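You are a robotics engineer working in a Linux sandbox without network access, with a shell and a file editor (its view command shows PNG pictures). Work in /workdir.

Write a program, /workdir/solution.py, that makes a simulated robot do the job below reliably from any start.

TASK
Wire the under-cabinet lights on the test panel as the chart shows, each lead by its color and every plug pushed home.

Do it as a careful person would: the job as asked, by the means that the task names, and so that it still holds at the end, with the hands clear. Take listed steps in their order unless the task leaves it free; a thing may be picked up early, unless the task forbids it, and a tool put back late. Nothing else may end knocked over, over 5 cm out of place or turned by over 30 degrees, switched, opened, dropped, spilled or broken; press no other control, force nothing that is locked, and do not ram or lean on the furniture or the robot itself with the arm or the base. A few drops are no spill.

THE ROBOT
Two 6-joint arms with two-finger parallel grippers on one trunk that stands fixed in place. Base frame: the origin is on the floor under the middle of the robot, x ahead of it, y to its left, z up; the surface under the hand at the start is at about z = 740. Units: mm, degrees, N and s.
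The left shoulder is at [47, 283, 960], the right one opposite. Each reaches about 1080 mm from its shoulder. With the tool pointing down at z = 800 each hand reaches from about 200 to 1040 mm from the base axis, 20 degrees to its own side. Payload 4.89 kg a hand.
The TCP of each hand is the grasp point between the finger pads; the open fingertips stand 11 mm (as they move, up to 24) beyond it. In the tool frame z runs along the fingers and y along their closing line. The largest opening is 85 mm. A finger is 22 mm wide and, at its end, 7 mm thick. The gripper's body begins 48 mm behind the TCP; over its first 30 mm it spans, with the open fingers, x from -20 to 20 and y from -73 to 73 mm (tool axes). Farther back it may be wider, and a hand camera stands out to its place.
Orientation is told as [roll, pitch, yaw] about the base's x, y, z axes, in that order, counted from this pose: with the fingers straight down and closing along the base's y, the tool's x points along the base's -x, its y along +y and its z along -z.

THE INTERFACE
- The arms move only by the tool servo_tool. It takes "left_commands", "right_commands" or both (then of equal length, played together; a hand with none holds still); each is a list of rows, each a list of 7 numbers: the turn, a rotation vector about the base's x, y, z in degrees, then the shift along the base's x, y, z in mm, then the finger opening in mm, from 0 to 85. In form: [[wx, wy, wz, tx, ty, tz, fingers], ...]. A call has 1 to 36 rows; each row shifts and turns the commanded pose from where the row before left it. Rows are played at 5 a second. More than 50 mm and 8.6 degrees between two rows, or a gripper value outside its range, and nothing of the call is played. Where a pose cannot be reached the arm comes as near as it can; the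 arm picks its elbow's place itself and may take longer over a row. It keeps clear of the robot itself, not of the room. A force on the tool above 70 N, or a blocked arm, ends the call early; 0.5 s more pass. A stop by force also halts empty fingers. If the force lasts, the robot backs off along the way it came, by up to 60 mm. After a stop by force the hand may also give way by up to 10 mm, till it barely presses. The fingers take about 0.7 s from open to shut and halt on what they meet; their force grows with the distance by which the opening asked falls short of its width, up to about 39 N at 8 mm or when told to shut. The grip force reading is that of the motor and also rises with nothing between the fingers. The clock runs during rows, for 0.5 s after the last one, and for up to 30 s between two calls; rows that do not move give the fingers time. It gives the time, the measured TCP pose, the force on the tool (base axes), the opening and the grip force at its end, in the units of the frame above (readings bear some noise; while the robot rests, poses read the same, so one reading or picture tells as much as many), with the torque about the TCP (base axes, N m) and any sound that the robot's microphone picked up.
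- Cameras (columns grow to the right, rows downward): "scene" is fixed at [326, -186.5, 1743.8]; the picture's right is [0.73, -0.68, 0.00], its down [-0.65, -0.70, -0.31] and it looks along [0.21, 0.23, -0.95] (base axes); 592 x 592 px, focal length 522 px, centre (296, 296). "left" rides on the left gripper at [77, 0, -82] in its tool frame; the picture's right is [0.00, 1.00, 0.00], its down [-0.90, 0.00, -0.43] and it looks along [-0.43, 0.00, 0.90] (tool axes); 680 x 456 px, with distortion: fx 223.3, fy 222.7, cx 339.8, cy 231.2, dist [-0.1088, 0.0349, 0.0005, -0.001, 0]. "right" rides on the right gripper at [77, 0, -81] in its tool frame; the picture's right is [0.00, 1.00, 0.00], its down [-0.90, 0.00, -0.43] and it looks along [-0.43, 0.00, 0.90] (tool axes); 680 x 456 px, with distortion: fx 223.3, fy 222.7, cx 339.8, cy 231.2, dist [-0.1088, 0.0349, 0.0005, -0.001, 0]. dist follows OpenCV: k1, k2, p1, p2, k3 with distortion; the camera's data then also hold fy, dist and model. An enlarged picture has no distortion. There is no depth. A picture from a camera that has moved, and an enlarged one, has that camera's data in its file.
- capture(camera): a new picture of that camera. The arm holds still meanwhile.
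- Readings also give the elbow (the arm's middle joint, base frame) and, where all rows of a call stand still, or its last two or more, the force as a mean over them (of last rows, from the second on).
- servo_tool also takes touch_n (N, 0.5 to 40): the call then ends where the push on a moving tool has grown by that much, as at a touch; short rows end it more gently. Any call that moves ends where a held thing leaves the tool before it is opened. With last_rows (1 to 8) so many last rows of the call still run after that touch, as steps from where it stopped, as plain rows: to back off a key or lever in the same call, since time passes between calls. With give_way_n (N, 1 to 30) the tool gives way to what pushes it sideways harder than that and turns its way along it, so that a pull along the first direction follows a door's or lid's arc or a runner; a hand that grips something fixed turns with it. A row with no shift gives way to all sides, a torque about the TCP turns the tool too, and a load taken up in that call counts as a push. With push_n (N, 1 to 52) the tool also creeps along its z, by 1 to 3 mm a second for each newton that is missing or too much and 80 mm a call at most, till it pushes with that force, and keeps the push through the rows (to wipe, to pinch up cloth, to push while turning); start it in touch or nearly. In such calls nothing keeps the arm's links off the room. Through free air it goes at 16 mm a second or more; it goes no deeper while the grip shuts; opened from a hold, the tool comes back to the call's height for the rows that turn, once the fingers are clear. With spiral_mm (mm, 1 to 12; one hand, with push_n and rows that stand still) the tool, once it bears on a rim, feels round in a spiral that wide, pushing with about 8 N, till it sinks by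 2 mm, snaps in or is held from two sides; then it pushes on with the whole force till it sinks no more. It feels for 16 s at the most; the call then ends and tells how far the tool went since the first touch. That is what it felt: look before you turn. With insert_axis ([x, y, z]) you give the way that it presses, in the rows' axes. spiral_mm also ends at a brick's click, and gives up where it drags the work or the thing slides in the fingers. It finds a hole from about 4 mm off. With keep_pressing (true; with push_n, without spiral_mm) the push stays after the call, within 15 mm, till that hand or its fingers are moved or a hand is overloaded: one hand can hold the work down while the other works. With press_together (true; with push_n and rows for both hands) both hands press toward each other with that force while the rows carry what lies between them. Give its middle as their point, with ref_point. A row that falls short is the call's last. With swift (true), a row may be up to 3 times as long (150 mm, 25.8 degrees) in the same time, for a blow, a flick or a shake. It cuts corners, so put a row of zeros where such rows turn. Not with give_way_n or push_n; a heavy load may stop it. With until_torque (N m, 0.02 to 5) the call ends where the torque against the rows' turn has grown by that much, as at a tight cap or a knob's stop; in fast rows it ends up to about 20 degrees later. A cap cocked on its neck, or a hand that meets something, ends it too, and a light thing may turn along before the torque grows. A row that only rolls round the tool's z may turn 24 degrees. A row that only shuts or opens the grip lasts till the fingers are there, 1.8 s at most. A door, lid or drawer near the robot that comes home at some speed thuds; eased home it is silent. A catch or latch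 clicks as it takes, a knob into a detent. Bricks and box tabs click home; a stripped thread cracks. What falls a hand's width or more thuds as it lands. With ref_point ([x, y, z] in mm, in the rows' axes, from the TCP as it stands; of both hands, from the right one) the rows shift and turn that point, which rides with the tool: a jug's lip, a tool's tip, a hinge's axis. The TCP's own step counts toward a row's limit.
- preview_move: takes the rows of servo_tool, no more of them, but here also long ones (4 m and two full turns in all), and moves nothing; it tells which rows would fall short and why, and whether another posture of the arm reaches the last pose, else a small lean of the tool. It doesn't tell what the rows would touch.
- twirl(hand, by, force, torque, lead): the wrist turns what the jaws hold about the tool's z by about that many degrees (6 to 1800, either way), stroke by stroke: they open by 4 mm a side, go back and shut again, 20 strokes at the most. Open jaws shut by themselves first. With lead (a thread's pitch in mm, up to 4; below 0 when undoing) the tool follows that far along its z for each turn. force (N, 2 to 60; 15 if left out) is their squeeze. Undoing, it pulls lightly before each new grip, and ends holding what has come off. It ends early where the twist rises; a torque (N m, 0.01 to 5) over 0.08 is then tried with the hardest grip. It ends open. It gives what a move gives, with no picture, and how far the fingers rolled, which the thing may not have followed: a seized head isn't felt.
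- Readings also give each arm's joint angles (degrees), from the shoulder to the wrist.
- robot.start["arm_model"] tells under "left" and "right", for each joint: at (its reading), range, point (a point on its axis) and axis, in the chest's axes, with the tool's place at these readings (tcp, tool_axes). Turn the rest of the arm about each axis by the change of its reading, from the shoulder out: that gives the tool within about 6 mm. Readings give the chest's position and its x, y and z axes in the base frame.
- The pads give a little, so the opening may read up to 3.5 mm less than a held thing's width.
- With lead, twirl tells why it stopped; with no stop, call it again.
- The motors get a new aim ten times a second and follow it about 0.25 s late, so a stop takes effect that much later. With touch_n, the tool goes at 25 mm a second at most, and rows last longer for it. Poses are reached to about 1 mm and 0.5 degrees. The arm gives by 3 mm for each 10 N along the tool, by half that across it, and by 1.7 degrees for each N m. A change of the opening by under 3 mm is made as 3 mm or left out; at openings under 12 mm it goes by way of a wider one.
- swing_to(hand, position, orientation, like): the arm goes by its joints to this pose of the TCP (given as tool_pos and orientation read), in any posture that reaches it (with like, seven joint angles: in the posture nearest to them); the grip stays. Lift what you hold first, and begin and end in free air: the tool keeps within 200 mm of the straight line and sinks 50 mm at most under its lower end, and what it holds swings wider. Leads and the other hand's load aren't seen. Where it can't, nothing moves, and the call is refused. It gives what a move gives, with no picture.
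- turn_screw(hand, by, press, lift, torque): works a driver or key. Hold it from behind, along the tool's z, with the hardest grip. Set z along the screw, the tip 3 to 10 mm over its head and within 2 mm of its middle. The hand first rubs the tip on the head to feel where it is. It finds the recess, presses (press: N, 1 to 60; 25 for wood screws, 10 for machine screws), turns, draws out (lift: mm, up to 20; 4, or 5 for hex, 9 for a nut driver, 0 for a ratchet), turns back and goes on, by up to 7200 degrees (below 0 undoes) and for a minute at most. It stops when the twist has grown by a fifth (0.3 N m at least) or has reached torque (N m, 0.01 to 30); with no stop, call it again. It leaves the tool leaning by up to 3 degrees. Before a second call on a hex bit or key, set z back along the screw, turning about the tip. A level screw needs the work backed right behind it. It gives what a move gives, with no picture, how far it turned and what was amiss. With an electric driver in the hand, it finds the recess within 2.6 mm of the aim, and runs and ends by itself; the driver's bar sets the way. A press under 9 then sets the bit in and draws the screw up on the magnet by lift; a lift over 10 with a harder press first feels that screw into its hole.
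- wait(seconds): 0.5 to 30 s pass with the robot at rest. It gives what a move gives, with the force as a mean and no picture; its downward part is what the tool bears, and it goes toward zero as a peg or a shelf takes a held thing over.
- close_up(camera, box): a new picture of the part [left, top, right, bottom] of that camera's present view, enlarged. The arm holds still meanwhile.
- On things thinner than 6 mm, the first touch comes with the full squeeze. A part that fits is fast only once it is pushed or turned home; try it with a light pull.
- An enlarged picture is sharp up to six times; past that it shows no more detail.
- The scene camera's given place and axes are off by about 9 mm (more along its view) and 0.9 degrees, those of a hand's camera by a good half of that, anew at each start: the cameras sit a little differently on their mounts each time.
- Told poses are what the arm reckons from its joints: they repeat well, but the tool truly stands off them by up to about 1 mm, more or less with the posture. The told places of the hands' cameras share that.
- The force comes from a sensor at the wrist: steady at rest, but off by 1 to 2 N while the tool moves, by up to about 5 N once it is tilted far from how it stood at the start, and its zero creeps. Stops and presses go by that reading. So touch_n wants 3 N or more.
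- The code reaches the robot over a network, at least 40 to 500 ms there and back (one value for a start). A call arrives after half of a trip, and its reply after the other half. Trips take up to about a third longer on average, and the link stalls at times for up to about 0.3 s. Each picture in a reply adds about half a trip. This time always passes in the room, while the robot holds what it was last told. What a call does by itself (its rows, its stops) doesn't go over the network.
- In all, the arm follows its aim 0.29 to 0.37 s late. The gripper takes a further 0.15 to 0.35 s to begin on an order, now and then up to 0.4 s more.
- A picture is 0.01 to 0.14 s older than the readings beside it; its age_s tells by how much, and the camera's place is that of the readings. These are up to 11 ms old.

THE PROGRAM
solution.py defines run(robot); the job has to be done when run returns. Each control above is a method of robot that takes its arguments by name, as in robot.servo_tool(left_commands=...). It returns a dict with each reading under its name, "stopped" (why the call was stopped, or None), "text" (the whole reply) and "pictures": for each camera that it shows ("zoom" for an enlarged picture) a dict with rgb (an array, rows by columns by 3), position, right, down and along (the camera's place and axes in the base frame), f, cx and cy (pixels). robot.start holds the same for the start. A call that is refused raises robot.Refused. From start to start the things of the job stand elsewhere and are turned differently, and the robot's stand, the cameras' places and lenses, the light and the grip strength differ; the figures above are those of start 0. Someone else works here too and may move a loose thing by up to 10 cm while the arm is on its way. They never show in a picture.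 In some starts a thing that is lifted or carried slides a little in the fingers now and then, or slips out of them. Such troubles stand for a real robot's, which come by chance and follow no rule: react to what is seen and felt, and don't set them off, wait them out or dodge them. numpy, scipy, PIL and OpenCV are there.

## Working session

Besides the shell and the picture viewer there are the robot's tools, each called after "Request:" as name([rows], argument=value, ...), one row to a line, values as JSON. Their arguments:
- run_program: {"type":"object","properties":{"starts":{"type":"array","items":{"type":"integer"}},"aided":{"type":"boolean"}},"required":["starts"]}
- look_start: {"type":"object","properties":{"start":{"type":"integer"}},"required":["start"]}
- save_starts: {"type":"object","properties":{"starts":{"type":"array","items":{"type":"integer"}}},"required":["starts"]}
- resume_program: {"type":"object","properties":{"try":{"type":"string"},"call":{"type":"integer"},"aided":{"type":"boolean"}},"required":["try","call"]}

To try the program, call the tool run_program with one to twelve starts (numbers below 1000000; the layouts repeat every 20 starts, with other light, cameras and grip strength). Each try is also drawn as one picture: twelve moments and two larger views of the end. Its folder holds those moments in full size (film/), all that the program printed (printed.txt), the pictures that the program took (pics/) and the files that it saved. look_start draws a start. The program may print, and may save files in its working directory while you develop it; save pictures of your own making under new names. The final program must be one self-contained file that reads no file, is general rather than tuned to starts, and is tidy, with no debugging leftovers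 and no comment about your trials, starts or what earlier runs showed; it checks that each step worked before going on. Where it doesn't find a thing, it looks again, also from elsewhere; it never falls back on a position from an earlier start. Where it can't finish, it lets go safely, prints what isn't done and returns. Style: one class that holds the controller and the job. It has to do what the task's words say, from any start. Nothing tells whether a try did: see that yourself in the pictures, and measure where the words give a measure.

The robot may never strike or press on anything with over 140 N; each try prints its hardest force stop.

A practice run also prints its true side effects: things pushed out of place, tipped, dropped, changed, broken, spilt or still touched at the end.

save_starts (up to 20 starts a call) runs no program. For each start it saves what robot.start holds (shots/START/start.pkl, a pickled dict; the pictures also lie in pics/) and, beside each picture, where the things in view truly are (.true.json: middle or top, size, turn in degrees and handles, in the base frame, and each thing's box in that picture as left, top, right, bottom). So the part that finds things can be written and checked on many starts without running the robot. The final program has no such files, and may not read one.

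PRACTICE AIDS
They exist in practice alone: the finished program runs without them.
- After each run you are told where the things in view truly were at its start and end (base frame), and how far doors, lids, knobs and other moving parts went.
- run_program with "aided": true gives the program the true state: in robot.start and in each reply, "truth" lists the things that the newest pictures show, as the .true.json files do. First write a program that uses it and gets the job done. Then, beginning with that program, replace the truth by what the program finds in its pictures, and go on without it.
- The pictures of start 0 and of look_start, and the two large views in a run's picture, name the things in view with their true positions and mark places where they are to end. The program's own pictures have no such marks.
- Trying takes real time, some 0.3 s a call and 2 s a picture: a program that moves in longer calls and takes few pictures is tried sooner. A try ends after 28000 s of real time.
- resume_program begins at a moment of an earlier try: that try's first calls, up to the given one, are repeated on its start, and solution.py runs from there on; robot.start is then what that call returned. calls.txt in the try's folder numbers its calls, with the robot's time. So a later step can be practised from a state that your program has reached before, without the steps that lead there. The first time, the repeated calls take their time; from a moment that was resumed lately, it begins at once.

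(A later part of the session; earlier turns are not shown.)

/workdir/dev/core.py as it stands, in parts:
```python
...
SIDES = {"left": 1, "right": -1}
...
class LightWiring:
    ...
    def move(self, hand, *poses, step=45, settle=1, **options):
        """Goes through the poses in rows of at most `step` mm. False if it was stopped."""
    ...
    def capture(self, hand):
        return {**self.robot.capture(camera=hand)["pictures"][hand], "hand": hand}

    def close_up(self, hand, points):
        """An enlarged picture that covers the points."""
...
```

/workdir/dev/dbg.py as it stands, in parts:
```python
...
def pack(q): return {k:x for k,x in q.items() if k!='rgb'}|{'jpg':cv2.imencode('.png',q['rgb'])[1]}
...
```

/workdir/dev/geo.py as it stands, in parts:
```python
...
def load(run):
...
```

View /workdir/pics/m.png

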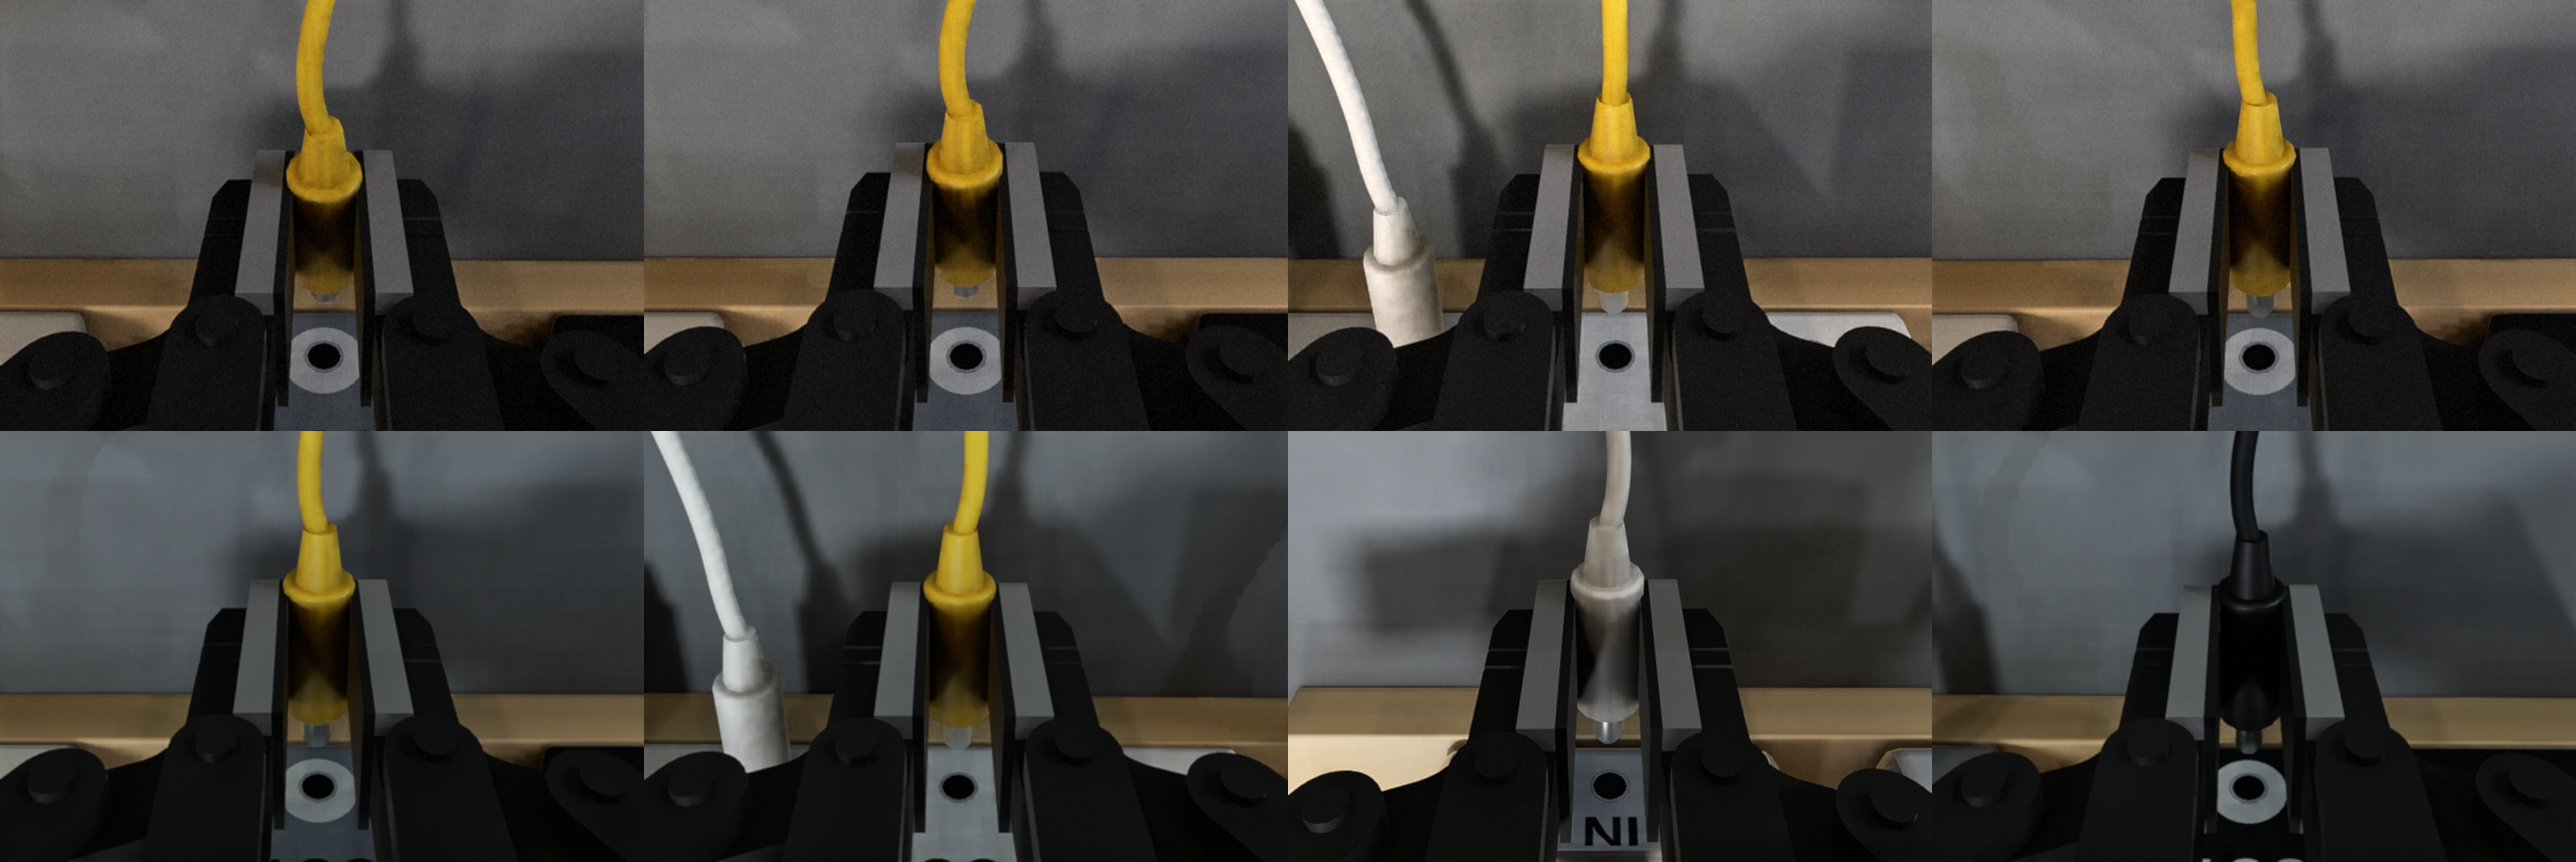

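```bash
cd /workdir/runs && python - <<'EOF'
import re,glob
for d in sorted(glob.glob('009*')+glob.glob('010*')):
    L=open(d+'/log.txt').read().split('\n'); out=[]
    pat=re.compile(r'  (\d+) ([lr]) n(\d+) \[(.*?)\] \[(.*?)\] gap ([\d.]+)')
    i=0
    for k,l in enumerate(L):
        m=pat.match(l)
        if m and m[3]=='3' and float(m[6])<4 and pat.match(L[k-1]) and float(pat.match(L[k-1])[6])>10:
            t=float(pat.match(L[k-2])[4].split(',')[2]); h=float(m[4].split(',')[2]); fz=float(m[5].split(',')[2])-float(pat.match(L[k-1])[5].split(',')[2])
            g=[m[6]]
            for l2 in L[k+1:k+7]:
                m2=pat.match(l2)
                if m2 and float(m2[6])>10: break
                if m2: g.append(m2[6])
            out.append(f"{m[2]}{h-t:.1f}/{fz:+.0f}:{g[0]}>{g[-1]}")
    print(d[4:],' '.join(out[:9]))
EOF
```

```text
start20 l0.7/+0:3.0>3.0 l1.0/-0:3.0>3.0 l1.0/+0:3.3>3.3 l1.1/-0:3.0>2.2 l1.1/+0:3.0>3.0 l1.3/+0:3.0>2.2 l1.3/+0:2.2>2.2 l1.2/+0:3.0>1.5
start21 l1.0/+0:2.4>1.6 l0.7/+0:2.8>2.8 l1.0/-0:2.4>1.6 l1.1/+0:2.4>1.6 l1.0/+0:2.8>2.8 l1.2/+0:2.4>2.0 l1.0/-0:2.8>2.8
start22 r1.0/+0:3.2>3.2 l1.3/+0:2.9>1.6 l1.1/-0:2.9>2.0 l1.1/+0:2.9>2.3 l1.0/+0:3.2>3.2 l0.6/+0:2.9>2.0 l0.9/+0:3.2>3.2 l1.2/+0:2.9>1.6 l1.3/-0:3.2>2.9
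start24 r0.9/+0:2.4>0.4 l1.3/+0:2.4>1.6 l0.9/+0:2.4>1.6 l0.9/+0:2.8>2.8 r1.2/+0:2.4>1.6 r0.9/+0:3.2>2.8 l0.8/-0:2.8>2.8 l1.0/+0:2.8>2.8
start26 r0.9/+0:2.8>2.8 l1.2/+1:2.4>2.0 r1.3/+0:2.4>2.0 r1.0/-0:2.8>2.8 l1.4/-0:2.4>0.8 l1.0/+0:2.4>1.3 l1.0/+0:2.8>2.8
start27 l1.2/+0:2.3>1.6 l1.1/+0:2.3>0.0 l1.2/+0:3.1>3.1 l0.9/+0:2.3>1.6 l1.0/+0:2.7>1.6 l1.0/+0:2.3>0.8 l1.1/+0:2.7>2.3
start28 l1.4/-0:2.5>0.0 l1.0/-0:2.5>1.1 l0.9/+0:2.5>0.0 l0.9/+0:2.5>0.0 l0.9/+0:2.5>0.8 l1.0/+0:2.9>2.9 l1.3/+1:2.5>1.1 l0.9/+0:2.9>2.9 l0.8/-0:2.9>2.5
start29 l1.0/-0:2.4>1.0 l1.1/-0:2.4>2.1 r1.0/+0:2.8>2.8 r1.1/-0:2.4>1.0 l1.2/+0:2.4>2.4 r1.1/-0:2.1>2.1 r1.0/-0:2.8>2.1 l1.2/-0:2.8>2.4 l0.9/-0:2.8>1.0
start30 l1.4/-0:2.5>0.8 l0.8/-0:2.5>0.8 l0.9/-0:2.8>2.8 l1.3/+0:3.1>2.8 l0.8/-0:2.5>0.3 l1.3/+0:2.5>2.5 l1.1/+0:2.5>1.7 l1.0/-0:2.8>2.8
start31 r0.5/+0:2.3>1.7 l1.2/-0:2.3>1.7 r1.5/+0:2.0>0.9 l1.0/+0:2.3>2.0 l1.0/+0:2.3>0.0 l0.9/+0:2.3>0.9
start32 r0.9/+0:2.3>2.0 l1.2/-0:2.3>1.2 l1.4/+0:2.3>2.0 l0.8/+0:2.9>2.9 r1.3/+0:2.3>1.7 r1.0/+0:3.2>2.9 l1.4/+0:2.3>0.0 l1.2/+0:2.9>2.3 l0.8/+0:2.9>2.3
start33 l0.9/-0:2.2>2.2 r1.3/+0:2.5>0.4 r1.2/-0:2.5>1.1 r1.0/-0:2.5>0.0 l1.2/+0:2.5>0.4 l1.2/+0:2.5>0.7 r1.2/+1:2.5>1.1 r1.1/+0:2.5>0.4 l1.0/+0:2.9>2.9
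start34 r1.3/+0:2.5>1.7 l1.0/-0:2.8>2.8 r1.0/+0:2.5>2.0 l1.3/+0:2.5>1.7 l1.1/-0:2.5>2.0 l1.0/-0:2.8>2.8 l1.0/+0:2.5>2.5 l1.3/-0:2.0>2.0 l1.2/-0:2.8>2.8
start35 r1.1/+0:2.9>2.9 l1.1/+0:2.4>1.2 r1.0/-0:2.9>1.9 l0.8/+0:2.9>1.9 l1.1/-0:2.4>1.9 l1.2/+0:2.9>2.9 l1.0/-0:2.9>2.9
start36 r1.2/-0:2.5>2.0 l1.4/+0:2.8>2.5 l1.1/+0:2.5>1.5 l0.9/-0:2.8>2.5 l0.9/+0:2.5>2.0 l1.2/-0:3.2>3.2
start37 l1.2/+1:2.2>1.1 l1.5/+0:2.2>1.9 l1.2/+0:2.2>0.4 l0.9/-0:3.0>3.0 l1.2/+0:3.0>1.5 l1.1/-0:3.0>3.0 l1.2/+0:2.2>0.4
start38 r1.0/+0:2.3>2.1 l1.5/+0:2.3>0.0 r0.9/+0:2.9>2.9 l1.0/+0:2.9>1.6 r1.0/-0:2.9>1.3 l1.2/-1:2.3>0.8 l1.0/+0:2.9>1.6
start39 r1.0/+0:2.4>1.9 l1.2/+0:2.4>0.8 l1.4/+0:2.4>0.3 l1.4/+0:1.9>0.8 l0.9/-0:2.9>2.9 l1.1/+0:1.9>1.3 l1.1/+0:2.4>1.9 r1.2/+0:2.4>2.4
```

```bash
cd /workdir && python - <<'EOF'
import pickle,numpy as np
s=pickle.load(open('shots/0/start.pkl','rb'))
print(s['arm_model']['left']); 
EOF
sed -n 1,60p dev/t8.py | head -40; ls dev/*.py; cat dev/tail_x.py | head -40
```

```text
{'at': [5.38, -4.14, 0.0, 99.35, 95.16, 90.08, 5.6], 'range': [[-170.0, 170.0], [-95.0, 112.0], [0.0, 0.0], [2.0, 164.0], [-66.0, 273.0], [-170.0, 170.0], [-175.0, 175.0]], 'point': [[60.0, 420.0, 0.0], [47.1, 282.6, 0.0], [47.1, 282.6, 0.0], [28.8, 415.9, 423.9], [417.5, 379.3, 388.3], [405.6, 252.9, 388.3], [505.1, 243.6, 288.2]], 'axis': [[0.0, 0.0, -1.0], [0.0937, 0.9956, 0.0], [0.0, 0.0, 0.0], [0.0937, 0.9956, 0.0], [-0.0937, -0.9956, 0.0], [0.9956, -0.0937, -0.0008], [0.0007, -0.0014, 1.0]], 'slides': [False, False, False, False, False, False, False], 'tcp': [505.0, 243.8, 146.2], 'tool_axes': [[-1.0, -0.0038, 0.0007], [-0.0038, 1.0, 0.0014], [-0.0007, 0.0014, -1.0]]}
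import sys; sys.path.insert(0,'dev')
from off import *
g=mod('core.py','see.py','act.py','dbg.py')
rows=[]
for f in sys.argv[2:]:
    w,v=loadsv(g,f); m=w.mosaic(v); u0,v0=map(int,sys.argv[1].split(','))
    pts=w.at_height(w.grid(np.arange(u0-130,u0+130,.5),np.arange(v0-110,v0+110,.5)),3)
    pic=np.zeros(pts.shape,np.uint8)
    for q in v:
        p,s=w.rectify(q,pts); pic[s]=p[s]
    b=w.sampler(m['black'])(pts[...,:2])
    print(f,[(round(s,2),p.round().tolist()) for s,p in w.find_plugs(m,'black')], round(cv2.GaussianBlur(m['black'],(0,0),4)[100:450,800:].max(),2))
    rows.append(np.vstack([pic[::-1,::-1,::-1],np.dstack([(b[::-1,::-1]*255).astype(np.uint8)]*3)]))
cv2.imwrite('pics/m.png',np.hstack(rows))
dev/act.py
dev/base.py
dev/cache.py
dev/core.py
dev/dbg.py
dev/geo.py
dev/hands.py
dev/hp.py
dev/mont.py
dev/off.py
dev/see.py
dev/t1.py
dev/t10.py
dev/t2.py
dev/t3.py
dev/t4.py
dev/t5.py
dev/t6.py
dev/t7.py
dev/t8.py
dev/t9.py
dev/tail.py
dev/tail_collect.py
dev/tail_final.py
dev/tail_x.py

def run(robot):
    w=Dev(robot); w.find_panel(); h='left'
    w.calibrate(h); w.frame['right']=w.frame[h]
    m,leads=w.survey()
    p=min((p for l in leads if l['colour']=='white' for p in l['plugs']),key=lambda p:abs(p[1]))
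    a=p[:2]-2*w.heading(p[2]); yaw=p[2]; w.gap[h]=24
    w.travel(h,[*a,110,0,0,yaw])
    say(robot.preview_move(left_commands=[[0,0,0,-340,380,0,24],[0,0,0,900,0,0,24]])['text'])
    v=w.close_up(h,w.at_height(a+w.grid([-45,45],[-45,45]),6))
    pts=a+w.grid(*[np.arange(-50,50,.5)]*2); pic,_=w.rectify(v,w.at_height(pts,6)); maps,_=w.colour_maps(pic,.5)
    q,sc=w.fit_plug(w.sampler(maps['white'],pts[0,0],.5),p,[(6,1,10,2),(1,.25,2,.5)]); say(p,q,sc)
    a=q[:2]-2*w.heading(q[2]); yaw=q[2]
    w.move(h,[*a,32,0,0,yaw],step=25); w.move(h,[*a,15,0,0,yaw],step=2,touch_n=3); z=w.pose(h)[2]+1.3
    w.move(h,[*a,z,0,0,yaw]); w.grip(h,0); z=w.pose(h)[2]
    w.move(h,[*a,85,0,0,yaw],[-45,0,85,0,0,0],step=25)
    for dy,dz,mode in [(0,0,'s'),(0,0,'p'),(1,0,'m'),(2,0,'m'),(0,1,'m'),(0,-1,'m'),(0,2,'m'),(0,-2,'m'),(3,0,'s'),(0,3,'s'),(-2,-3,'s'),(6,0,'s')]:
        say('TEST',dy,dz,mode)
        w.move(h,[-36,dy,z+24+dz,0,0,0],step=10,settle=2)
        v=w.close_up(h,w.grid([-70,20],[-25,25])@np.array([[1,0,0],[0,1,0]])+[0,0,30]); say(w.spot_sockets(v,['1'],4))
        w.move(h,[-28,dy,z+24+dz,0,0,0],step=4)
        if mode=='m':
            w.move(h,[-10,dy,z+24+dz,0,0,0],step=1.5,touch_n=22)
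        else:
            w.servo(h,[[0]*7]*3,push_n=24,insert_axis=[1,0,0],**({'spiral_mm':4} if mode=='s' else {}))
        w.servo(h,[[0]*7]*3)
        w.aim[h]=w.measured(h); q=w.pose(h)
        for k in (2,4,6): w.move(h,[q[0]-k,q[1],q[2],0,0,0],step=1,settle=3)
        w.move(h,[-36,q[1],q[2],0,0,0],step=2)
        w.aim[h]=w.measured(h)
```

```bash
cd /workdir/runs && python - <<'EOF'
from PIL import Image
import glob
fs=['010_start28/sv%02d.png'%k for k in (1,2,10,11,12,13,17,21)]+['010_start29/sv%02d.png'%k for k in (5,6,7,8)]
import os
fs=[f for f in fs if os.path.exists(f)]
W=Image.new('RGB',(4*540,3*400))
for k,f in enumerate(fs):
    i=Image.open(f); W.paste(i.crop((20,0,700,504)).resize((540,400)),((k%4)*540,(k//4)*400))
W.save('../pics/m.png'); print(fs)
EOF
awk '$1>=449 && $1<=486' 010_start28/log.txt | grep -v SURVEY | cut -c1-120; grep -v '^  ' 010_start29/log.txt | grep -v SURVEY | sed -n 10,36p | cut -c1-100
```

```text
['010_start28/sv01.png', '010_start28/sv02.png', '010_start28/sv10.png', '010_start28/sv11.png', '010_start28/sv12.png', '010_start28/sv13.png', '010_start28/sv17.png', '010_start28/sv21.png', '010_start29/sv05.png', '010_start29/sv06.png', '010_start29/sv08.png']
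  449 l n13 [-150.4, -20.0, 489.9, 0.1, 0.1, -0.1] [0.2, -0.1, 0.3] gap 16.0 e0.4  
449 RELAY yellow [-300.  376.] 0 left -80 to [-270, 160] -90
  459 l n15 [-300.8, 375.8, 108.8, -0.1, 0.1, -79.8] [0.5, 0.0, 1.1] gap 16.0 e1.5  
  461 l n4 [-300.3, 376.8, 34.8, 0.0, 0.1, -79.7] [0.3, -0.1, 0.8] gap 16.0 e1.4  
  463 l n13 [-300.7, 376.5, 24.5, 0.0, 0.1, -79.7] [0.2, 0.1, 0.9] gap 16.0 e12.5 {'touch_n': 3} stopped in row 8 (left 
  464 l n2 [-300.0, 375.9, 25.4, 0.0, 0.1, -80.2] [0.3, 0.3, 0.5] gap 16.0 e0.6  
  466 l n3 [-300.0, 375.9, 25.4, 0.0, 0.1, -80.2] [0.5, -0.1, 0.6] gap 2.5 e0.6  
466 cord [-0.5 -0.1]
  473 l n29 [-55.0, 160.3, 285.3, 0.2, 0.0, -90.1] [0.3, 0.4, 0.6] gap 1.5 e0.6  
  479 l n28 [-269.4, 160.0, 26.6, 0.2, 0.0, -90.1] [0.5, 0.4, 0.8] gap 0.8 e0.7  
  481 l n3 [-269.4, 160.0, 26.5, 0.2, 0.0, -90.1] [0.0, 0.4, 0.7] gap 15.6 e0.7  
  482 l n3 [-269.6, 160.2, 99.4, 0.2, 0.0, -90.1] [0.6, 0.7, 0.3] gap 15.6 e0.7  
  486 l n15 [-150.2, -19.8, 489.2, 0.1, 0.0, -0.4] [-0.1, 0.8, 0.6] gap 15.6 e0.9  
486 RELAY yellow [-276.  169.] 0 left -84 to [-270, 160] -90
193 plug [ -81.8 -291.5   -9. ] [ -82.5 -290.    -8.5] 0.95
222 RELAY yellow [-383.  -78.] 0 right -88 to [-318, 170] -90
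238 cord [-0.5 -0. ]
258 RELAY white [-297.  156.] 9 right -45 to [-354, -270] -90
274 cord [0. 0.]
303 RELAY black [-273.   25.] 0 left -69 to [-282, 250] -90
322 cord [-0.5 -0.2]
365 RELAY white [-337. -223.] 0 right -120 to [-270, 10] -90
384 cord [-2.6  1.5]
411 RELAY white [-320.   66.] 0 left -69 to [-270, 10] -90
422 cord None
425 RELAY white [-318.   59.] 0 left -75 to [-270, 10] -90
435 cord None
438 RELAY white [-270.   27.] -12 right -10 to [-318, 10] -90
459 cord [-0.4 -2. ]
479 RELAY white [-306.   70.] 0 left -140 to [-270, 10] -90
500 cord [-0.3  0.4]
519 PLUG white [-129.   53.   57.] 57 left 1
527 plug [-128.5   52.6   57. ] [-128.8   52.6   57.5] 0.97
555 PLUG white [-110.  -29.  -43.] -43 right RANGE
568 plug [-109.6  -29.   -43. ] [-109.1  -31.5  -43. ] 0.92
599 RELAY white [-301.  351.] 0 left -93 to [-354, 0] -90
619 cord [-1.5  0.1]
640 PLUG white [-188.   34.   -9.] -9 left 2
649 plug [-188.2   33.7   -9. ] [-188.    32.9   -8.5] 0.87
679 PLUG white [-149.  -70.  -29.] -29 right SINK
692 plug [-149.4  -69.8  -29. ] [-149.7  -71.3  -31. ] 0.83
```

View /workdir/pics/m.png

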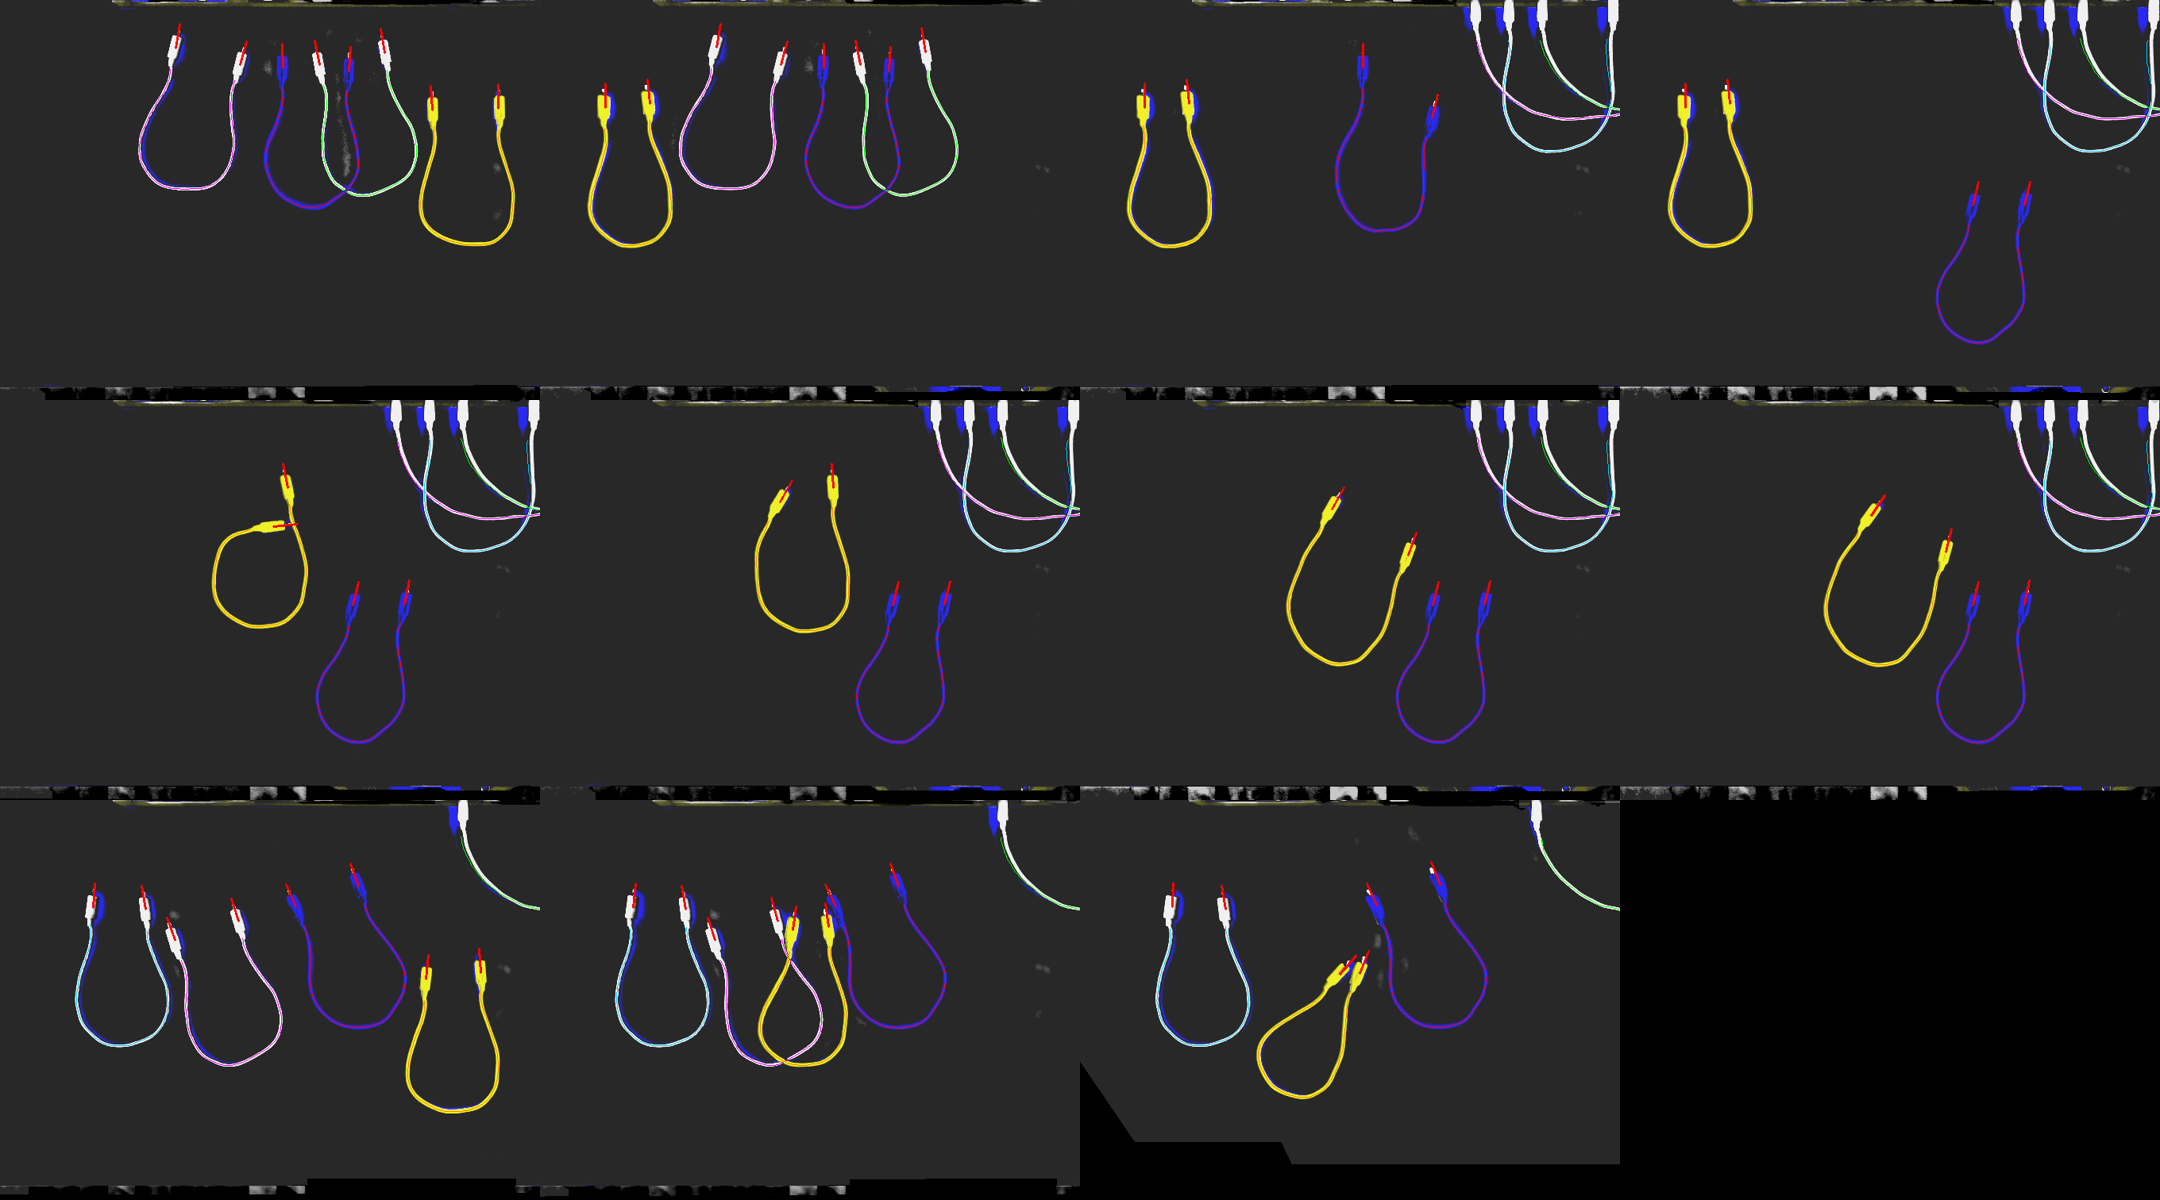

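```bash
cd /workdir/dev && cat > res.py <<'EOF'

class Proxy:
    def __init__(s,robot,start): s._r=robot; s.start=start
    def __getattr__(s,k): return getattr(s._r,k)
def resumed(robot,st,gaps,cls=None):
    frame,mount,seated,leads,bench,sb,active=pickle.load(open(st,'rb'))
    start=dict(robot.start); pics={}
    for h in SIDES:
        r=robot.capture(camera=h); pics[h]=r['pictures'][h]
    n=int(st.split('start')[1].split('/')[0])
    start['pictures']=pics; start.setdefault('arm_model',ARM)
    w=(cls or Dev)(Proxy(robot,start)); w.frame,w.mount,w.seated,w.leads,w.maps,w.active=frame,mount,seated,leads,{'bench':bench},active
    w.gap.update(gaps); return w
ARM={h:{'point':[[60,420*s,0]]} for h,s in SIDES.items()}
EOF
grep -n ' 47[0-4]\.\| 53[89]\.\| 54[0]\.' ../runs/010_start28/calls.txt
cat > tail_e1.py <<'EOF'

def run(robot):
    w=resumed(robot,'/workdir/runs/010_start28/st11.pkl',{'left':0,'right':22})
    w.move('left',[-150,160,285.4,0,0,-90],step=10,settle=8)
    w.move('right',[-150,-150,380,0,0,0],[-150,-130,200,0,0,0],settle=2)
    vs=[]
    P=[[u,v,h] for u in(-220,-80) for v in(90,230) for h in(0,280)]
    for k in range(2):
        vs.append(w.close_up('right',P)); vs.append(w.close_up('right',[[u,v,h] for u in(-200,-100) for v in(100,220) for h in(0,120)]))
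        vs.append(w.close_up('left',[[u,v,h] for u in(-200,-100) for v in(100,220) for h in(0,120)]))
        w.robot.wait(seconds=3)
    pickle.dump(([pack(q) for q in vs],w.frame,w.mount,{}),open('e1.pkl','wb'))
EOF
cd ..; cat dev/core.py dev/see.py dev/act.py dev/dbg.py dev/res.py dev/tail_e1.py > solution.py
```

```text
276:276 472.7 s servo_tool
310:310 538.7 s servo_tool
311:311 538.8 s close_up
312:312 540.2 s servo_tool
```

```bash
cd /workdir && ls dev runs && wc -l dev/*.py && cat dev/core.py
```

```text
dev:
act.py
base.py
brief.sh
build.sh
cache.py
core.py
dbg.py
final.sh
geo.py
hands.py
hp.py
mont.py
off.py
old
res.py
see.py
t1.py
t10.py
t2.py
t3.py
t4.py
t5.py
t6.py
t7.py
t8.py
t9.py
tail.py
tail_collect.py
tail_e1.py
tail_final.py
tail_x.py

runs:
002_start0
003_start0
003_start11
004_start0
005_start0
005_start11
005_start18
005_start5
006_start3
006_start5
007_start13
008_start3
008_start5
009_start20
009_start21
009_start22
009_start24
009_start26
009_start27
010_start28
010_start29
010_start30
010_start31
010_start32
010_start33
010_start34
010_start35
010_start36
010_start37
010_start38
010_start39
  428 dev/act.py
   31 dev/base.py
    9 dev/cache.py
  336 dev/core.py
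   47 dev/dbg.py
   30 dev/geo.py
    8 dev/hands.py
   13 dev/hp.py
    8 dev/mont.py
   11 dev/off.py
   14 dev/res.py
  205 dev/see.py
   10 dev/t1.py
    6 dev/t10.py
   49 dev/t2.py
   20 dev/t3.py
   21 dev/t4.py
   12 dev/t5.py
    9 dev/t6.py
   31 dev/t7.py
   14 dev/t8.py
   12 dev/t9.py
    3 dev/tail.py
   22 dev/tail_collect.py
   12 dev/tail_e1.py
    4 dev/tail_final.py
   30 dev/tail_x.py
 1395 total
"""Wires the under-cabinet light test panel as its chart shows.

Positions are in the panel's frame unless they are said to be in the base frame: the origin
is on the bench under the dimmer's socket 1, u points into the sockets, v runs along their row
to the robot's left and h is the height over the bench. A pose is [u, v, h, roll, pitch, yaw].
"""
import itertools

import cv2
import numpy as np
from scipy import ndimage
from scipy.optimize import least_squares
from scipy.spatial import ConvexHull, cKDTree
from scipy.spatial.transform import Rotation

SOCKETS = {"DRIVER": 235, "SENSOR": 155, "POWER": 80, "DOOR": 40, "1": 0, "2": -40, "3": -80,
           "SINK": -165, "RANGE": -260, "PANTRY": -355}
CHART = [("white", "3", "PANTRY"), ("white", "1", "RANGE"), ("white", "2", "SINK"),
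         ("yellow", "SENSOR", "DOOR"), ("black", "DRIVER", "POWER")]
COLOURS = ("white", "yellow", "black")
SIDES = {"left": 1, "right": -1}

BENCH_Z = 740
SOCKET_H = 30
PLUG_RADIUS = 6
PLUG_BODY = 14
PLUG_END = 24
CORD_LENGTH = 376
CORD_WIDTH = 3
CORD_STEP = 4
FINGER_REACH = 24
PLUG_GAP = 22
CORD_GAP = 16
CARRY_H = 85
PUSH_U = -9.5
HANG = 215
WRIST_OFFSETS = (100, 133, 242)
ARM_REACH = 800
MAP_U = (-500, 10)
MAP_V = (-560, 520)


class LightWiring:
    """The controller and the job."""

    def __init__(self, robot):
        self.robot = robot
        self.reading = robot.start
        self.aim = {hand: self.measured(hand) for hand in SIDES}
        self.gap = {hand: 85 for hand in SIDES}
        self.frame, self.mount = {}, {}
        self.set_frame(0, 0, 0)
        self.active = None
        self.sounds = []
        self.eye = None
        self.maps = {}
        self.leads = []
        self.seated = {}
        self.setbacks = 0
        self.spots = [self.laid(u, v) for u in range(-426, -265, 12) for v in range(-340, 451, 10)]

    # ------------------------------------------------------------------ geometry

    @staticmethod
    def heading(degrees):
        angle = np.radians(degrees)
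        return np.stack([np.cos(angle), np.sin(angle)], -1)

    @staticmethod
    def bearing(way):
        return np.degrees(np.arctan2(way[..., 1], way[..., 0]))

    @staticmethod
    def wrap(degrees, period=360):
        return (degrees + period / 2) % period - period / 2

    @staticmethod
    def turned(points, degrees):
        """The points turned about the vertical."""
        points = np.array(points, float)
        cos, sin = np.cos(np.radians(degrees)), np.sin(np.radians(degrees))
        points[..., :2] = points[..., :2] @ np.array([[cos, sin], [-sin, cos]])
        return points

    @staticmethod
    def grid(first, second):
        return np.stack(np.meshgrid(first, second, indexing="ij"), -1).astype(float)

    @staticmethod
    def at_height(points, height):
        points = np.asarray(points, float)
        return np.concatenate([points, np.full_like(points[..., :1], height)], -1)

    # ------------------------------------------------------------------ motion

    def measured(self, hand):
        """The hand's pose in the base frame."""
        return np.array([*self.reading[hand + "_tool_pos"], *self.reading[hand + "_orientation"]], float)

    def pose(self, hand):
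        return self.from_base(hand, self.measured(hand))

    def from_base(self, hand, pose):
        frame = self.frame[hand]
        return np.array([*self.turned(pose[:3] - frame[:3], -frame[3]), *pose[3:5], pose[5] - frame[3]])

    def to_base(self, hand, pose):
        frame = self.frame[hand]
        return np.array([*(self.turned(pose[:3], frame[3]) + frame[:3]), *pose[3:5], pose[5] + frame[3]])

    def servo(self, hand, rows, **options):
        """Plays rows that lead to the hand's aim. False if it fell short; the aim is then where it stands."""
        self.reading = self.robot.servo_tool(**{hand + "_commands": rows}, **options)
        text = self.reading["text"]
        self.sounds += [sound for sound in ("snap", "pop") if sound in text.partition("heard:")[2]]
        astray = (np.linalg.norm((self.measured(hand) - self.aim[hand])[:3]) > 5
                  and np.linalg.norm(self.reading[hand + "_force"]) < 8)
        if self.reading["stopped"] or "out of reach" in text or astray:
            self.aim[hand] = self.measured(hand)
            return False
        return True

    def move(self, hand, *poses, step=45, settle=1, **options):
        """Goes through the poses in rows of at most `step` mm. False if it was stopped."""
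        track = [self.aim[hand]]
        for pose in poses:
            goal = self.to_base(hand, pose)
            way = goal - track[-1]
            count = max(np.linalg.norm(way[:3]) / step, np.abs(way[3:]).sum() / 8, 1)
            track.extend(np.linspace(track[-1], goal, int(np.ceil(count)) + 1)[1:])
        track = np.array(track + [track[-1]] * settle)
        turns = Rotation.from_euler("xyz", track[:, 3:], degrees=True)
        rows = np.column_stack([(turns[1:] * turns[:-1].inv()).as_rotvec(degrees=True),
                                np.diff(track[:, :3], axis=0), np.full(len(track) - 1, self.gap[hand])])
        for first in range(0, len(rows), 36):
            self.aim[hand] = track[min(first + 36, len(rows))]
            if not self.servo(hand, rows[first:first + 36].tolist(), **options):
                return False
        return True

    def grip(self, hand, gap):
        """Sets the opening and returns what it reads afterwards."""
        self.gap[hand] = gap
        self.servo(hand, [[0, 0, 0, 0, 0, 0, gap]] * 3)
        return self.reading[hand + "_finger_gap"]

    def travel(self, hand, pose):
        """Takes the empty hand to the pose at a safe height, the other hand out of its way."""
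        if self.active not in (None, hand):
            self.rest(self.active)
        self.active = hand
        start, pose = self.pose(hand), np.array(pose, float)
        way = []
        if np.linalg.norm(pose[:2] - start[:2]) > 120 or abs(pose[5] - start[5]) > 45:
            way = [[*p[:2], 150, *p[3:]] for p in (start, pose) if p[2] < 150]
        elif start[2] < 95:
            way = [[*start[:2], 95, *start[3:]]]
        return self.move(hand, *way, pose)

    def reaches(self, hand, *poses):
        """Whether the arm reaches the poses, with the tool pointing down and clear of the other arm."""
        base = np.add(self.robot.start["chest position"], self.robot.start["arm_model"][hand]["point"][0])
        forward, sideways, down = WRIST_OFFSETS
        for pose in poses:
            x, y, z, _, _, yaw = self.to_base(hand, np.array(pose, float))
            ahead, inward = x - base[0], (base[1] - y) * SIDES[hand]
            distance = np.hypot(ahead, inward)
            if distance < 260 or np.hypot(ahead, y + base[1]) < 340:
                return False
            stretch = np.hypot(np.sqrt(distance ** 2 - sideways ** 2) - forward, z + down - base[2])
            shoulder = np.degrees(np.arctan2(inward, ahead) - np.arcsin(sideways / distance))
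            if stretch > ARM_REACH or abs(shoulder + SIDES[hand] * yaw) > 168:
                return False
        return True

    def hands_for(self, v):
        """Both hands, first the one that best serves that part of the bench, unless that keeps failing."""
        return sorted(SIDES, key=lambda hand: -SIDES[hand] * (v + self.frame[hand][1]) - 100 * (hand == self.active),
                      reverse=self.setbacks % 3 == 2)

    def rest(self, hand):
        start, place = self.pose(hand), self.from_base(hand, np.array([430, 520 * SIDES[hand], BENCH_Z + 380, 0, 0, 0]))
        self.move(hand, [*start[:2], max(start[2], 220), *start[3:]], place, settle=0)

    # ------------------------------------------------------------------ cameras

    def camera(self, view, mount=None, frame=None):
        """Place and axes of the camera that took the view, corrected for its mounting."""
        mount = self.mount[view["hand"]] if mount is None else mount
        frame = self.frame[view["hand"]] if frame is None else frame
        axes = Rotation.from_matrix(np.array([view["right"], view["down"], view["along"]]).T)
        place = view["position"] + axes.apply(mount[:3])
        axes = (axes * Rotation.from_rotvec(mount[3:], degrees=True)).as_matrix()
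        return self.turned(place - frame[:3], -frame[3]), self.turned(axes.T, -frame[3]).T

    def project(self, view, points, mount=None, frame=None):
        place, axes = self.camera(view, mount, frame)
        rays = (np.asarray(points, float) - place) @ axes
        x, y = (rays[..., k] / np.maximum(rays[..., 2], 1) for k in (0, 1))
        if "dist" in view:
            k1, k2, p1, p2, k3 = view["dist"]
            r2 = x * x + y * y
            gain = 1 + r2 * (k1 + r2 * (k2 + r2 * k3))
            x, y = (x * gain + 2 * p1 * x * y + p2 * (r2 + 2 * x * x),
                    y * gain + 2 * p2 * x * y + p1 * (r2 + 2 * y * y))
        return np.stack([view["f"] * x + view["cx"], view.get("fy", view["f"]) * y + view["cy"]], -1) - 0.5

    def rectify(self, view, points):
        """The view's colours at a grid of points, and which of the points it shows."""
        pixels = self.project(view, points).astype(np.float32)
        shown = ((pixels >= 0) & (pixels <= np.array(view["rgb"].shape[1::-1]) - 1)).all(-1)
        return cv2.remap(view["rgb"], pixels, None, cv2.INTER_LINEAR, borderMode=cv2.BORDER_REPLICATE), shown

    def capture(self, hand):
        return {**self.robot.capture(camera=hand)["pictures"][hand], "hand": hand}

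    def close_up(self, hand, points):
        """An enlarged picture that covers the points."""
        first = self.robot.start["pictures"][hand]
        then, now = (Rotation.from_euler("xyz", reading[hand + "_orientation"], degrees=True)
                     for reading in (self.robot.start, self.reading))
        turn = now * then.inv()
        view = {**first, "hand": hand, **{k: turn.apply(first[k]) for k in ("right", "down", "along")},
                "position": self.measured(hand)[:3] + turn.apply(
                    np.subtract(first["position"], self.robot.start[hand + "_tool_pos"]))}
        pixels = self.project(view, points).reshape(-1, 2)
        size = np.array(first["rgb"].shape[1::-1])
        low = np.clip(pixels.min(0) - 2, 0, size - 40)
        high = np.clip(pixels.max(0) + 3, low + 40, size)
        box = [int(k) for k in (*low, *high)]
        return {**self.robot.close_up(camera=hand, box=box)["pictures"]["zoom"], "hand": hand}

    # ------------------------------------------------------------------ the panel

    def panel_outline(self, view):
        """Matches the devices' light and dark tops in a view from above: score, x, y and yaw."""
        cell = 3
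        ground = self.grid(np.arange(350, 1000, cell), np.arange(-750, 750, cell))
        picture, _ = self.rectify(view, self.at_height(ground, SOCKET_H + 20))
        light = cv2.GaussianBlur(picture.min(2).astype(np.float32), (0, 0), 1)
        span = self.grid(np.arange(-120, 160, cell), np.arange(-420, 380, cell))
        best = (-1, 0, 0, 0)
        for yaw in range(-20, 21, 2):
            u, v = np.moveaxis(self.turned(span, -yaw), -1, 0)
            model = np.full(u.shape, 0.4, np.float32)
            model[(abs(u - 30) < 30) & (abs(v) < 100)] = 1
            model[(abs(u - 30) < 30) & (abs(v - 265) < 55)] = 0
            for name in ("SINK", "RANGE", "PANTRY"):
                model[(abs(u - 35) < 35) & (abs(v - SOCKETS[name]) < 35)] = 0.6
                model[np.hypot(u - 42, v - SOCKETS[name]) < 25] = 1
            mask = ((abs(u - 30) < 48) & (v > -405) & (v < 340)).astype(np.float32)
            score = np.nan_to_num(cv2.matchTemplate(light, model, cv2.TM_CCOEFF_NORMED, mask=mask), posinf=0)
            index = np.unravel_index(score.argmax(), score.shape)
            best = max(best, (score[index], *(ground[index] - span[0, 0]), yaw))
        return best

    def find_panel(self):
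        """Finds the panel's frame for both hands, looking from elsewhere till it succeeds."""
        for hand in SIDES:
            self.rest(hand)
        for hand, x, y in (("left", 560, 0), ("right", 620, -100), ("left", 660, 150), ("right", 480, 0)):
            self.set_frame(0, 0, 0)
            self.travel(hand, [x, y, 420, 0, 0, 0])
            score, *frame = self.panel_outline(self.capture(hand))
            if score > 0.6:
                self.set_frame(*frame)
                if all(self.calibrate(side) for side in SIDES):
                    return True
        return False

    def set_frame(self, x, y, yaw):
        for hand in SIDES:
            self.frame[hand], self.mount[hand] = np.array([x, y, BENCH_Z, yaw], float), np.zeros(6)

    def spot_sockets(self, view, names, reach):
        """The pixels of those of the named sockets that show within `reach` mm of their place."""
        cell, radius = 0.25, 6
        ring = np.linalg.norm(self.grid(*[np.arange(-radius, radius + cell, cell)] * 2), axis=-1)
        model = np.clip((ring - 3.1) / 1.2 + 0.5, 0, 1).astype(np.float32)
        mask = (ring < radius).astype(np.float32)
        span = np.arange(-reach - radius, reach + radius + cell / 2, cell)
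        found = {}
        for name in names:
            face = np.insert(self.grid(span + SOCKETS[name], span + SOCKET_H), 0, 0, axis=-1)
            picture, shown = self.rectify(view, face)
            score = cv2.matchTemplate(picture.mean(2).astype(np.float32), model, cv2.TM_CCOEFF_NORMED, mask=mask)
            score = np.nan_to_num(score, posinf=0)
            i, j = np.unravel_index(score.argmax(), score.shape)
            if score[i, j] < 0.85 or min(i, j) == 0 or max(i, j) == len(score) - 1:
                continue
            if shown[i:i + len(model), j:j + len(model)].all():
                shift = [0.5 * (a - c) / min(a - 2 * b + c, -1e-9)
                         for a, b, c in (score[i - 1:i + 2, j], score[i, j - 1:j + 2])]
                found[name] = face[i, j] + [0, *(radius + cell * np.array(shift))]
        return found

    def fit_mount(self, hand, sightings):
        """Fits the camera's mounting and the panel's frame to the sockets seen; the mean error."""
        start = self.frame[hand].copy()

        def errors(values):
            mount, frame = values[:6], values[6:]
            seen = [(self.project(view, points, mount, frame) - pixels).ravel() for view, points, pixels in sightings]
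            return np.concatenate([*seen, mount[:3] * 0.03, mount[3:] * 0.3,
                                   (frame - [*start[:2], BENCH_Z, start[3]]) * [0.01, 0.01, 0.1, 0.05]])

        fit = least_squares(errors, np.r_[self.mount[hand], start], loss="soft_l1", f_scale=0.5)
        self.mount[hand], self.frame[hand] = fit.x[:6], fit.x[6:]
        return np.abs(fit.fun[:-10]).mean()

    def calibrate(self, hand):
        """Looks at the sockets from several sides to learn how the hand's camera sits."""
        poses = [[-35, 0, 120, 0, -25, 0], [-25, 0, 105, 0, 0, 0], [-20, 0, 100, 0, -5, 40],
                 [-20, 0, 100, 0, -5, -40], [-25, 160 * SIDES[hand], 100, 0, -25, 0],
                 [-25, 40 + 260 * min(SIDES[hand], 0) - 200 * max(SIDES[hand], 0), 100, 0, -10, 0],
                 [-30, 0, 100, 20, -15, 0], [-30, 0, 100, -20, -15, 0], [-50, 40, 130, 0, -10, 25]]
        sightings = []
        for pose in poses:
            if not self.travel(hand, pose):
                continue
            view = self.capture(hand)
            near = [name for name, v in SOCKETS.items() if abs(v - self.camera(view)[0][1]) < 135]
            found = self.spot_sockets(view, near, 12 if len(sightings) > 3 else 18)
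            if len(found) >= 3:
                points = np.array([[0, SOCKETS[name], SOCKET_H] for name in found])
                sightings.append((view, points, self.project(view, list(found.values()))))
                error = self.fit_mount(hand, sightings)
        return len(sightings) >= 5 and error < 0.5

    # ------------------------------------------------------------------ seeing the leads

    def overlook(self, hand):
        """Enlarged pictures that together cover the bench before the panel."""
        u, v = np.linspace(*MAP_U, 3), np.linspace(*MAP_V, 4)
        return [self.close_up(hand, self.at_height(self.grid(u[i:i + 2] + [-10, 10], v[j:j + 2] + [-10, 10]), 0))
                for i in range(2) for j in range(3)]
```

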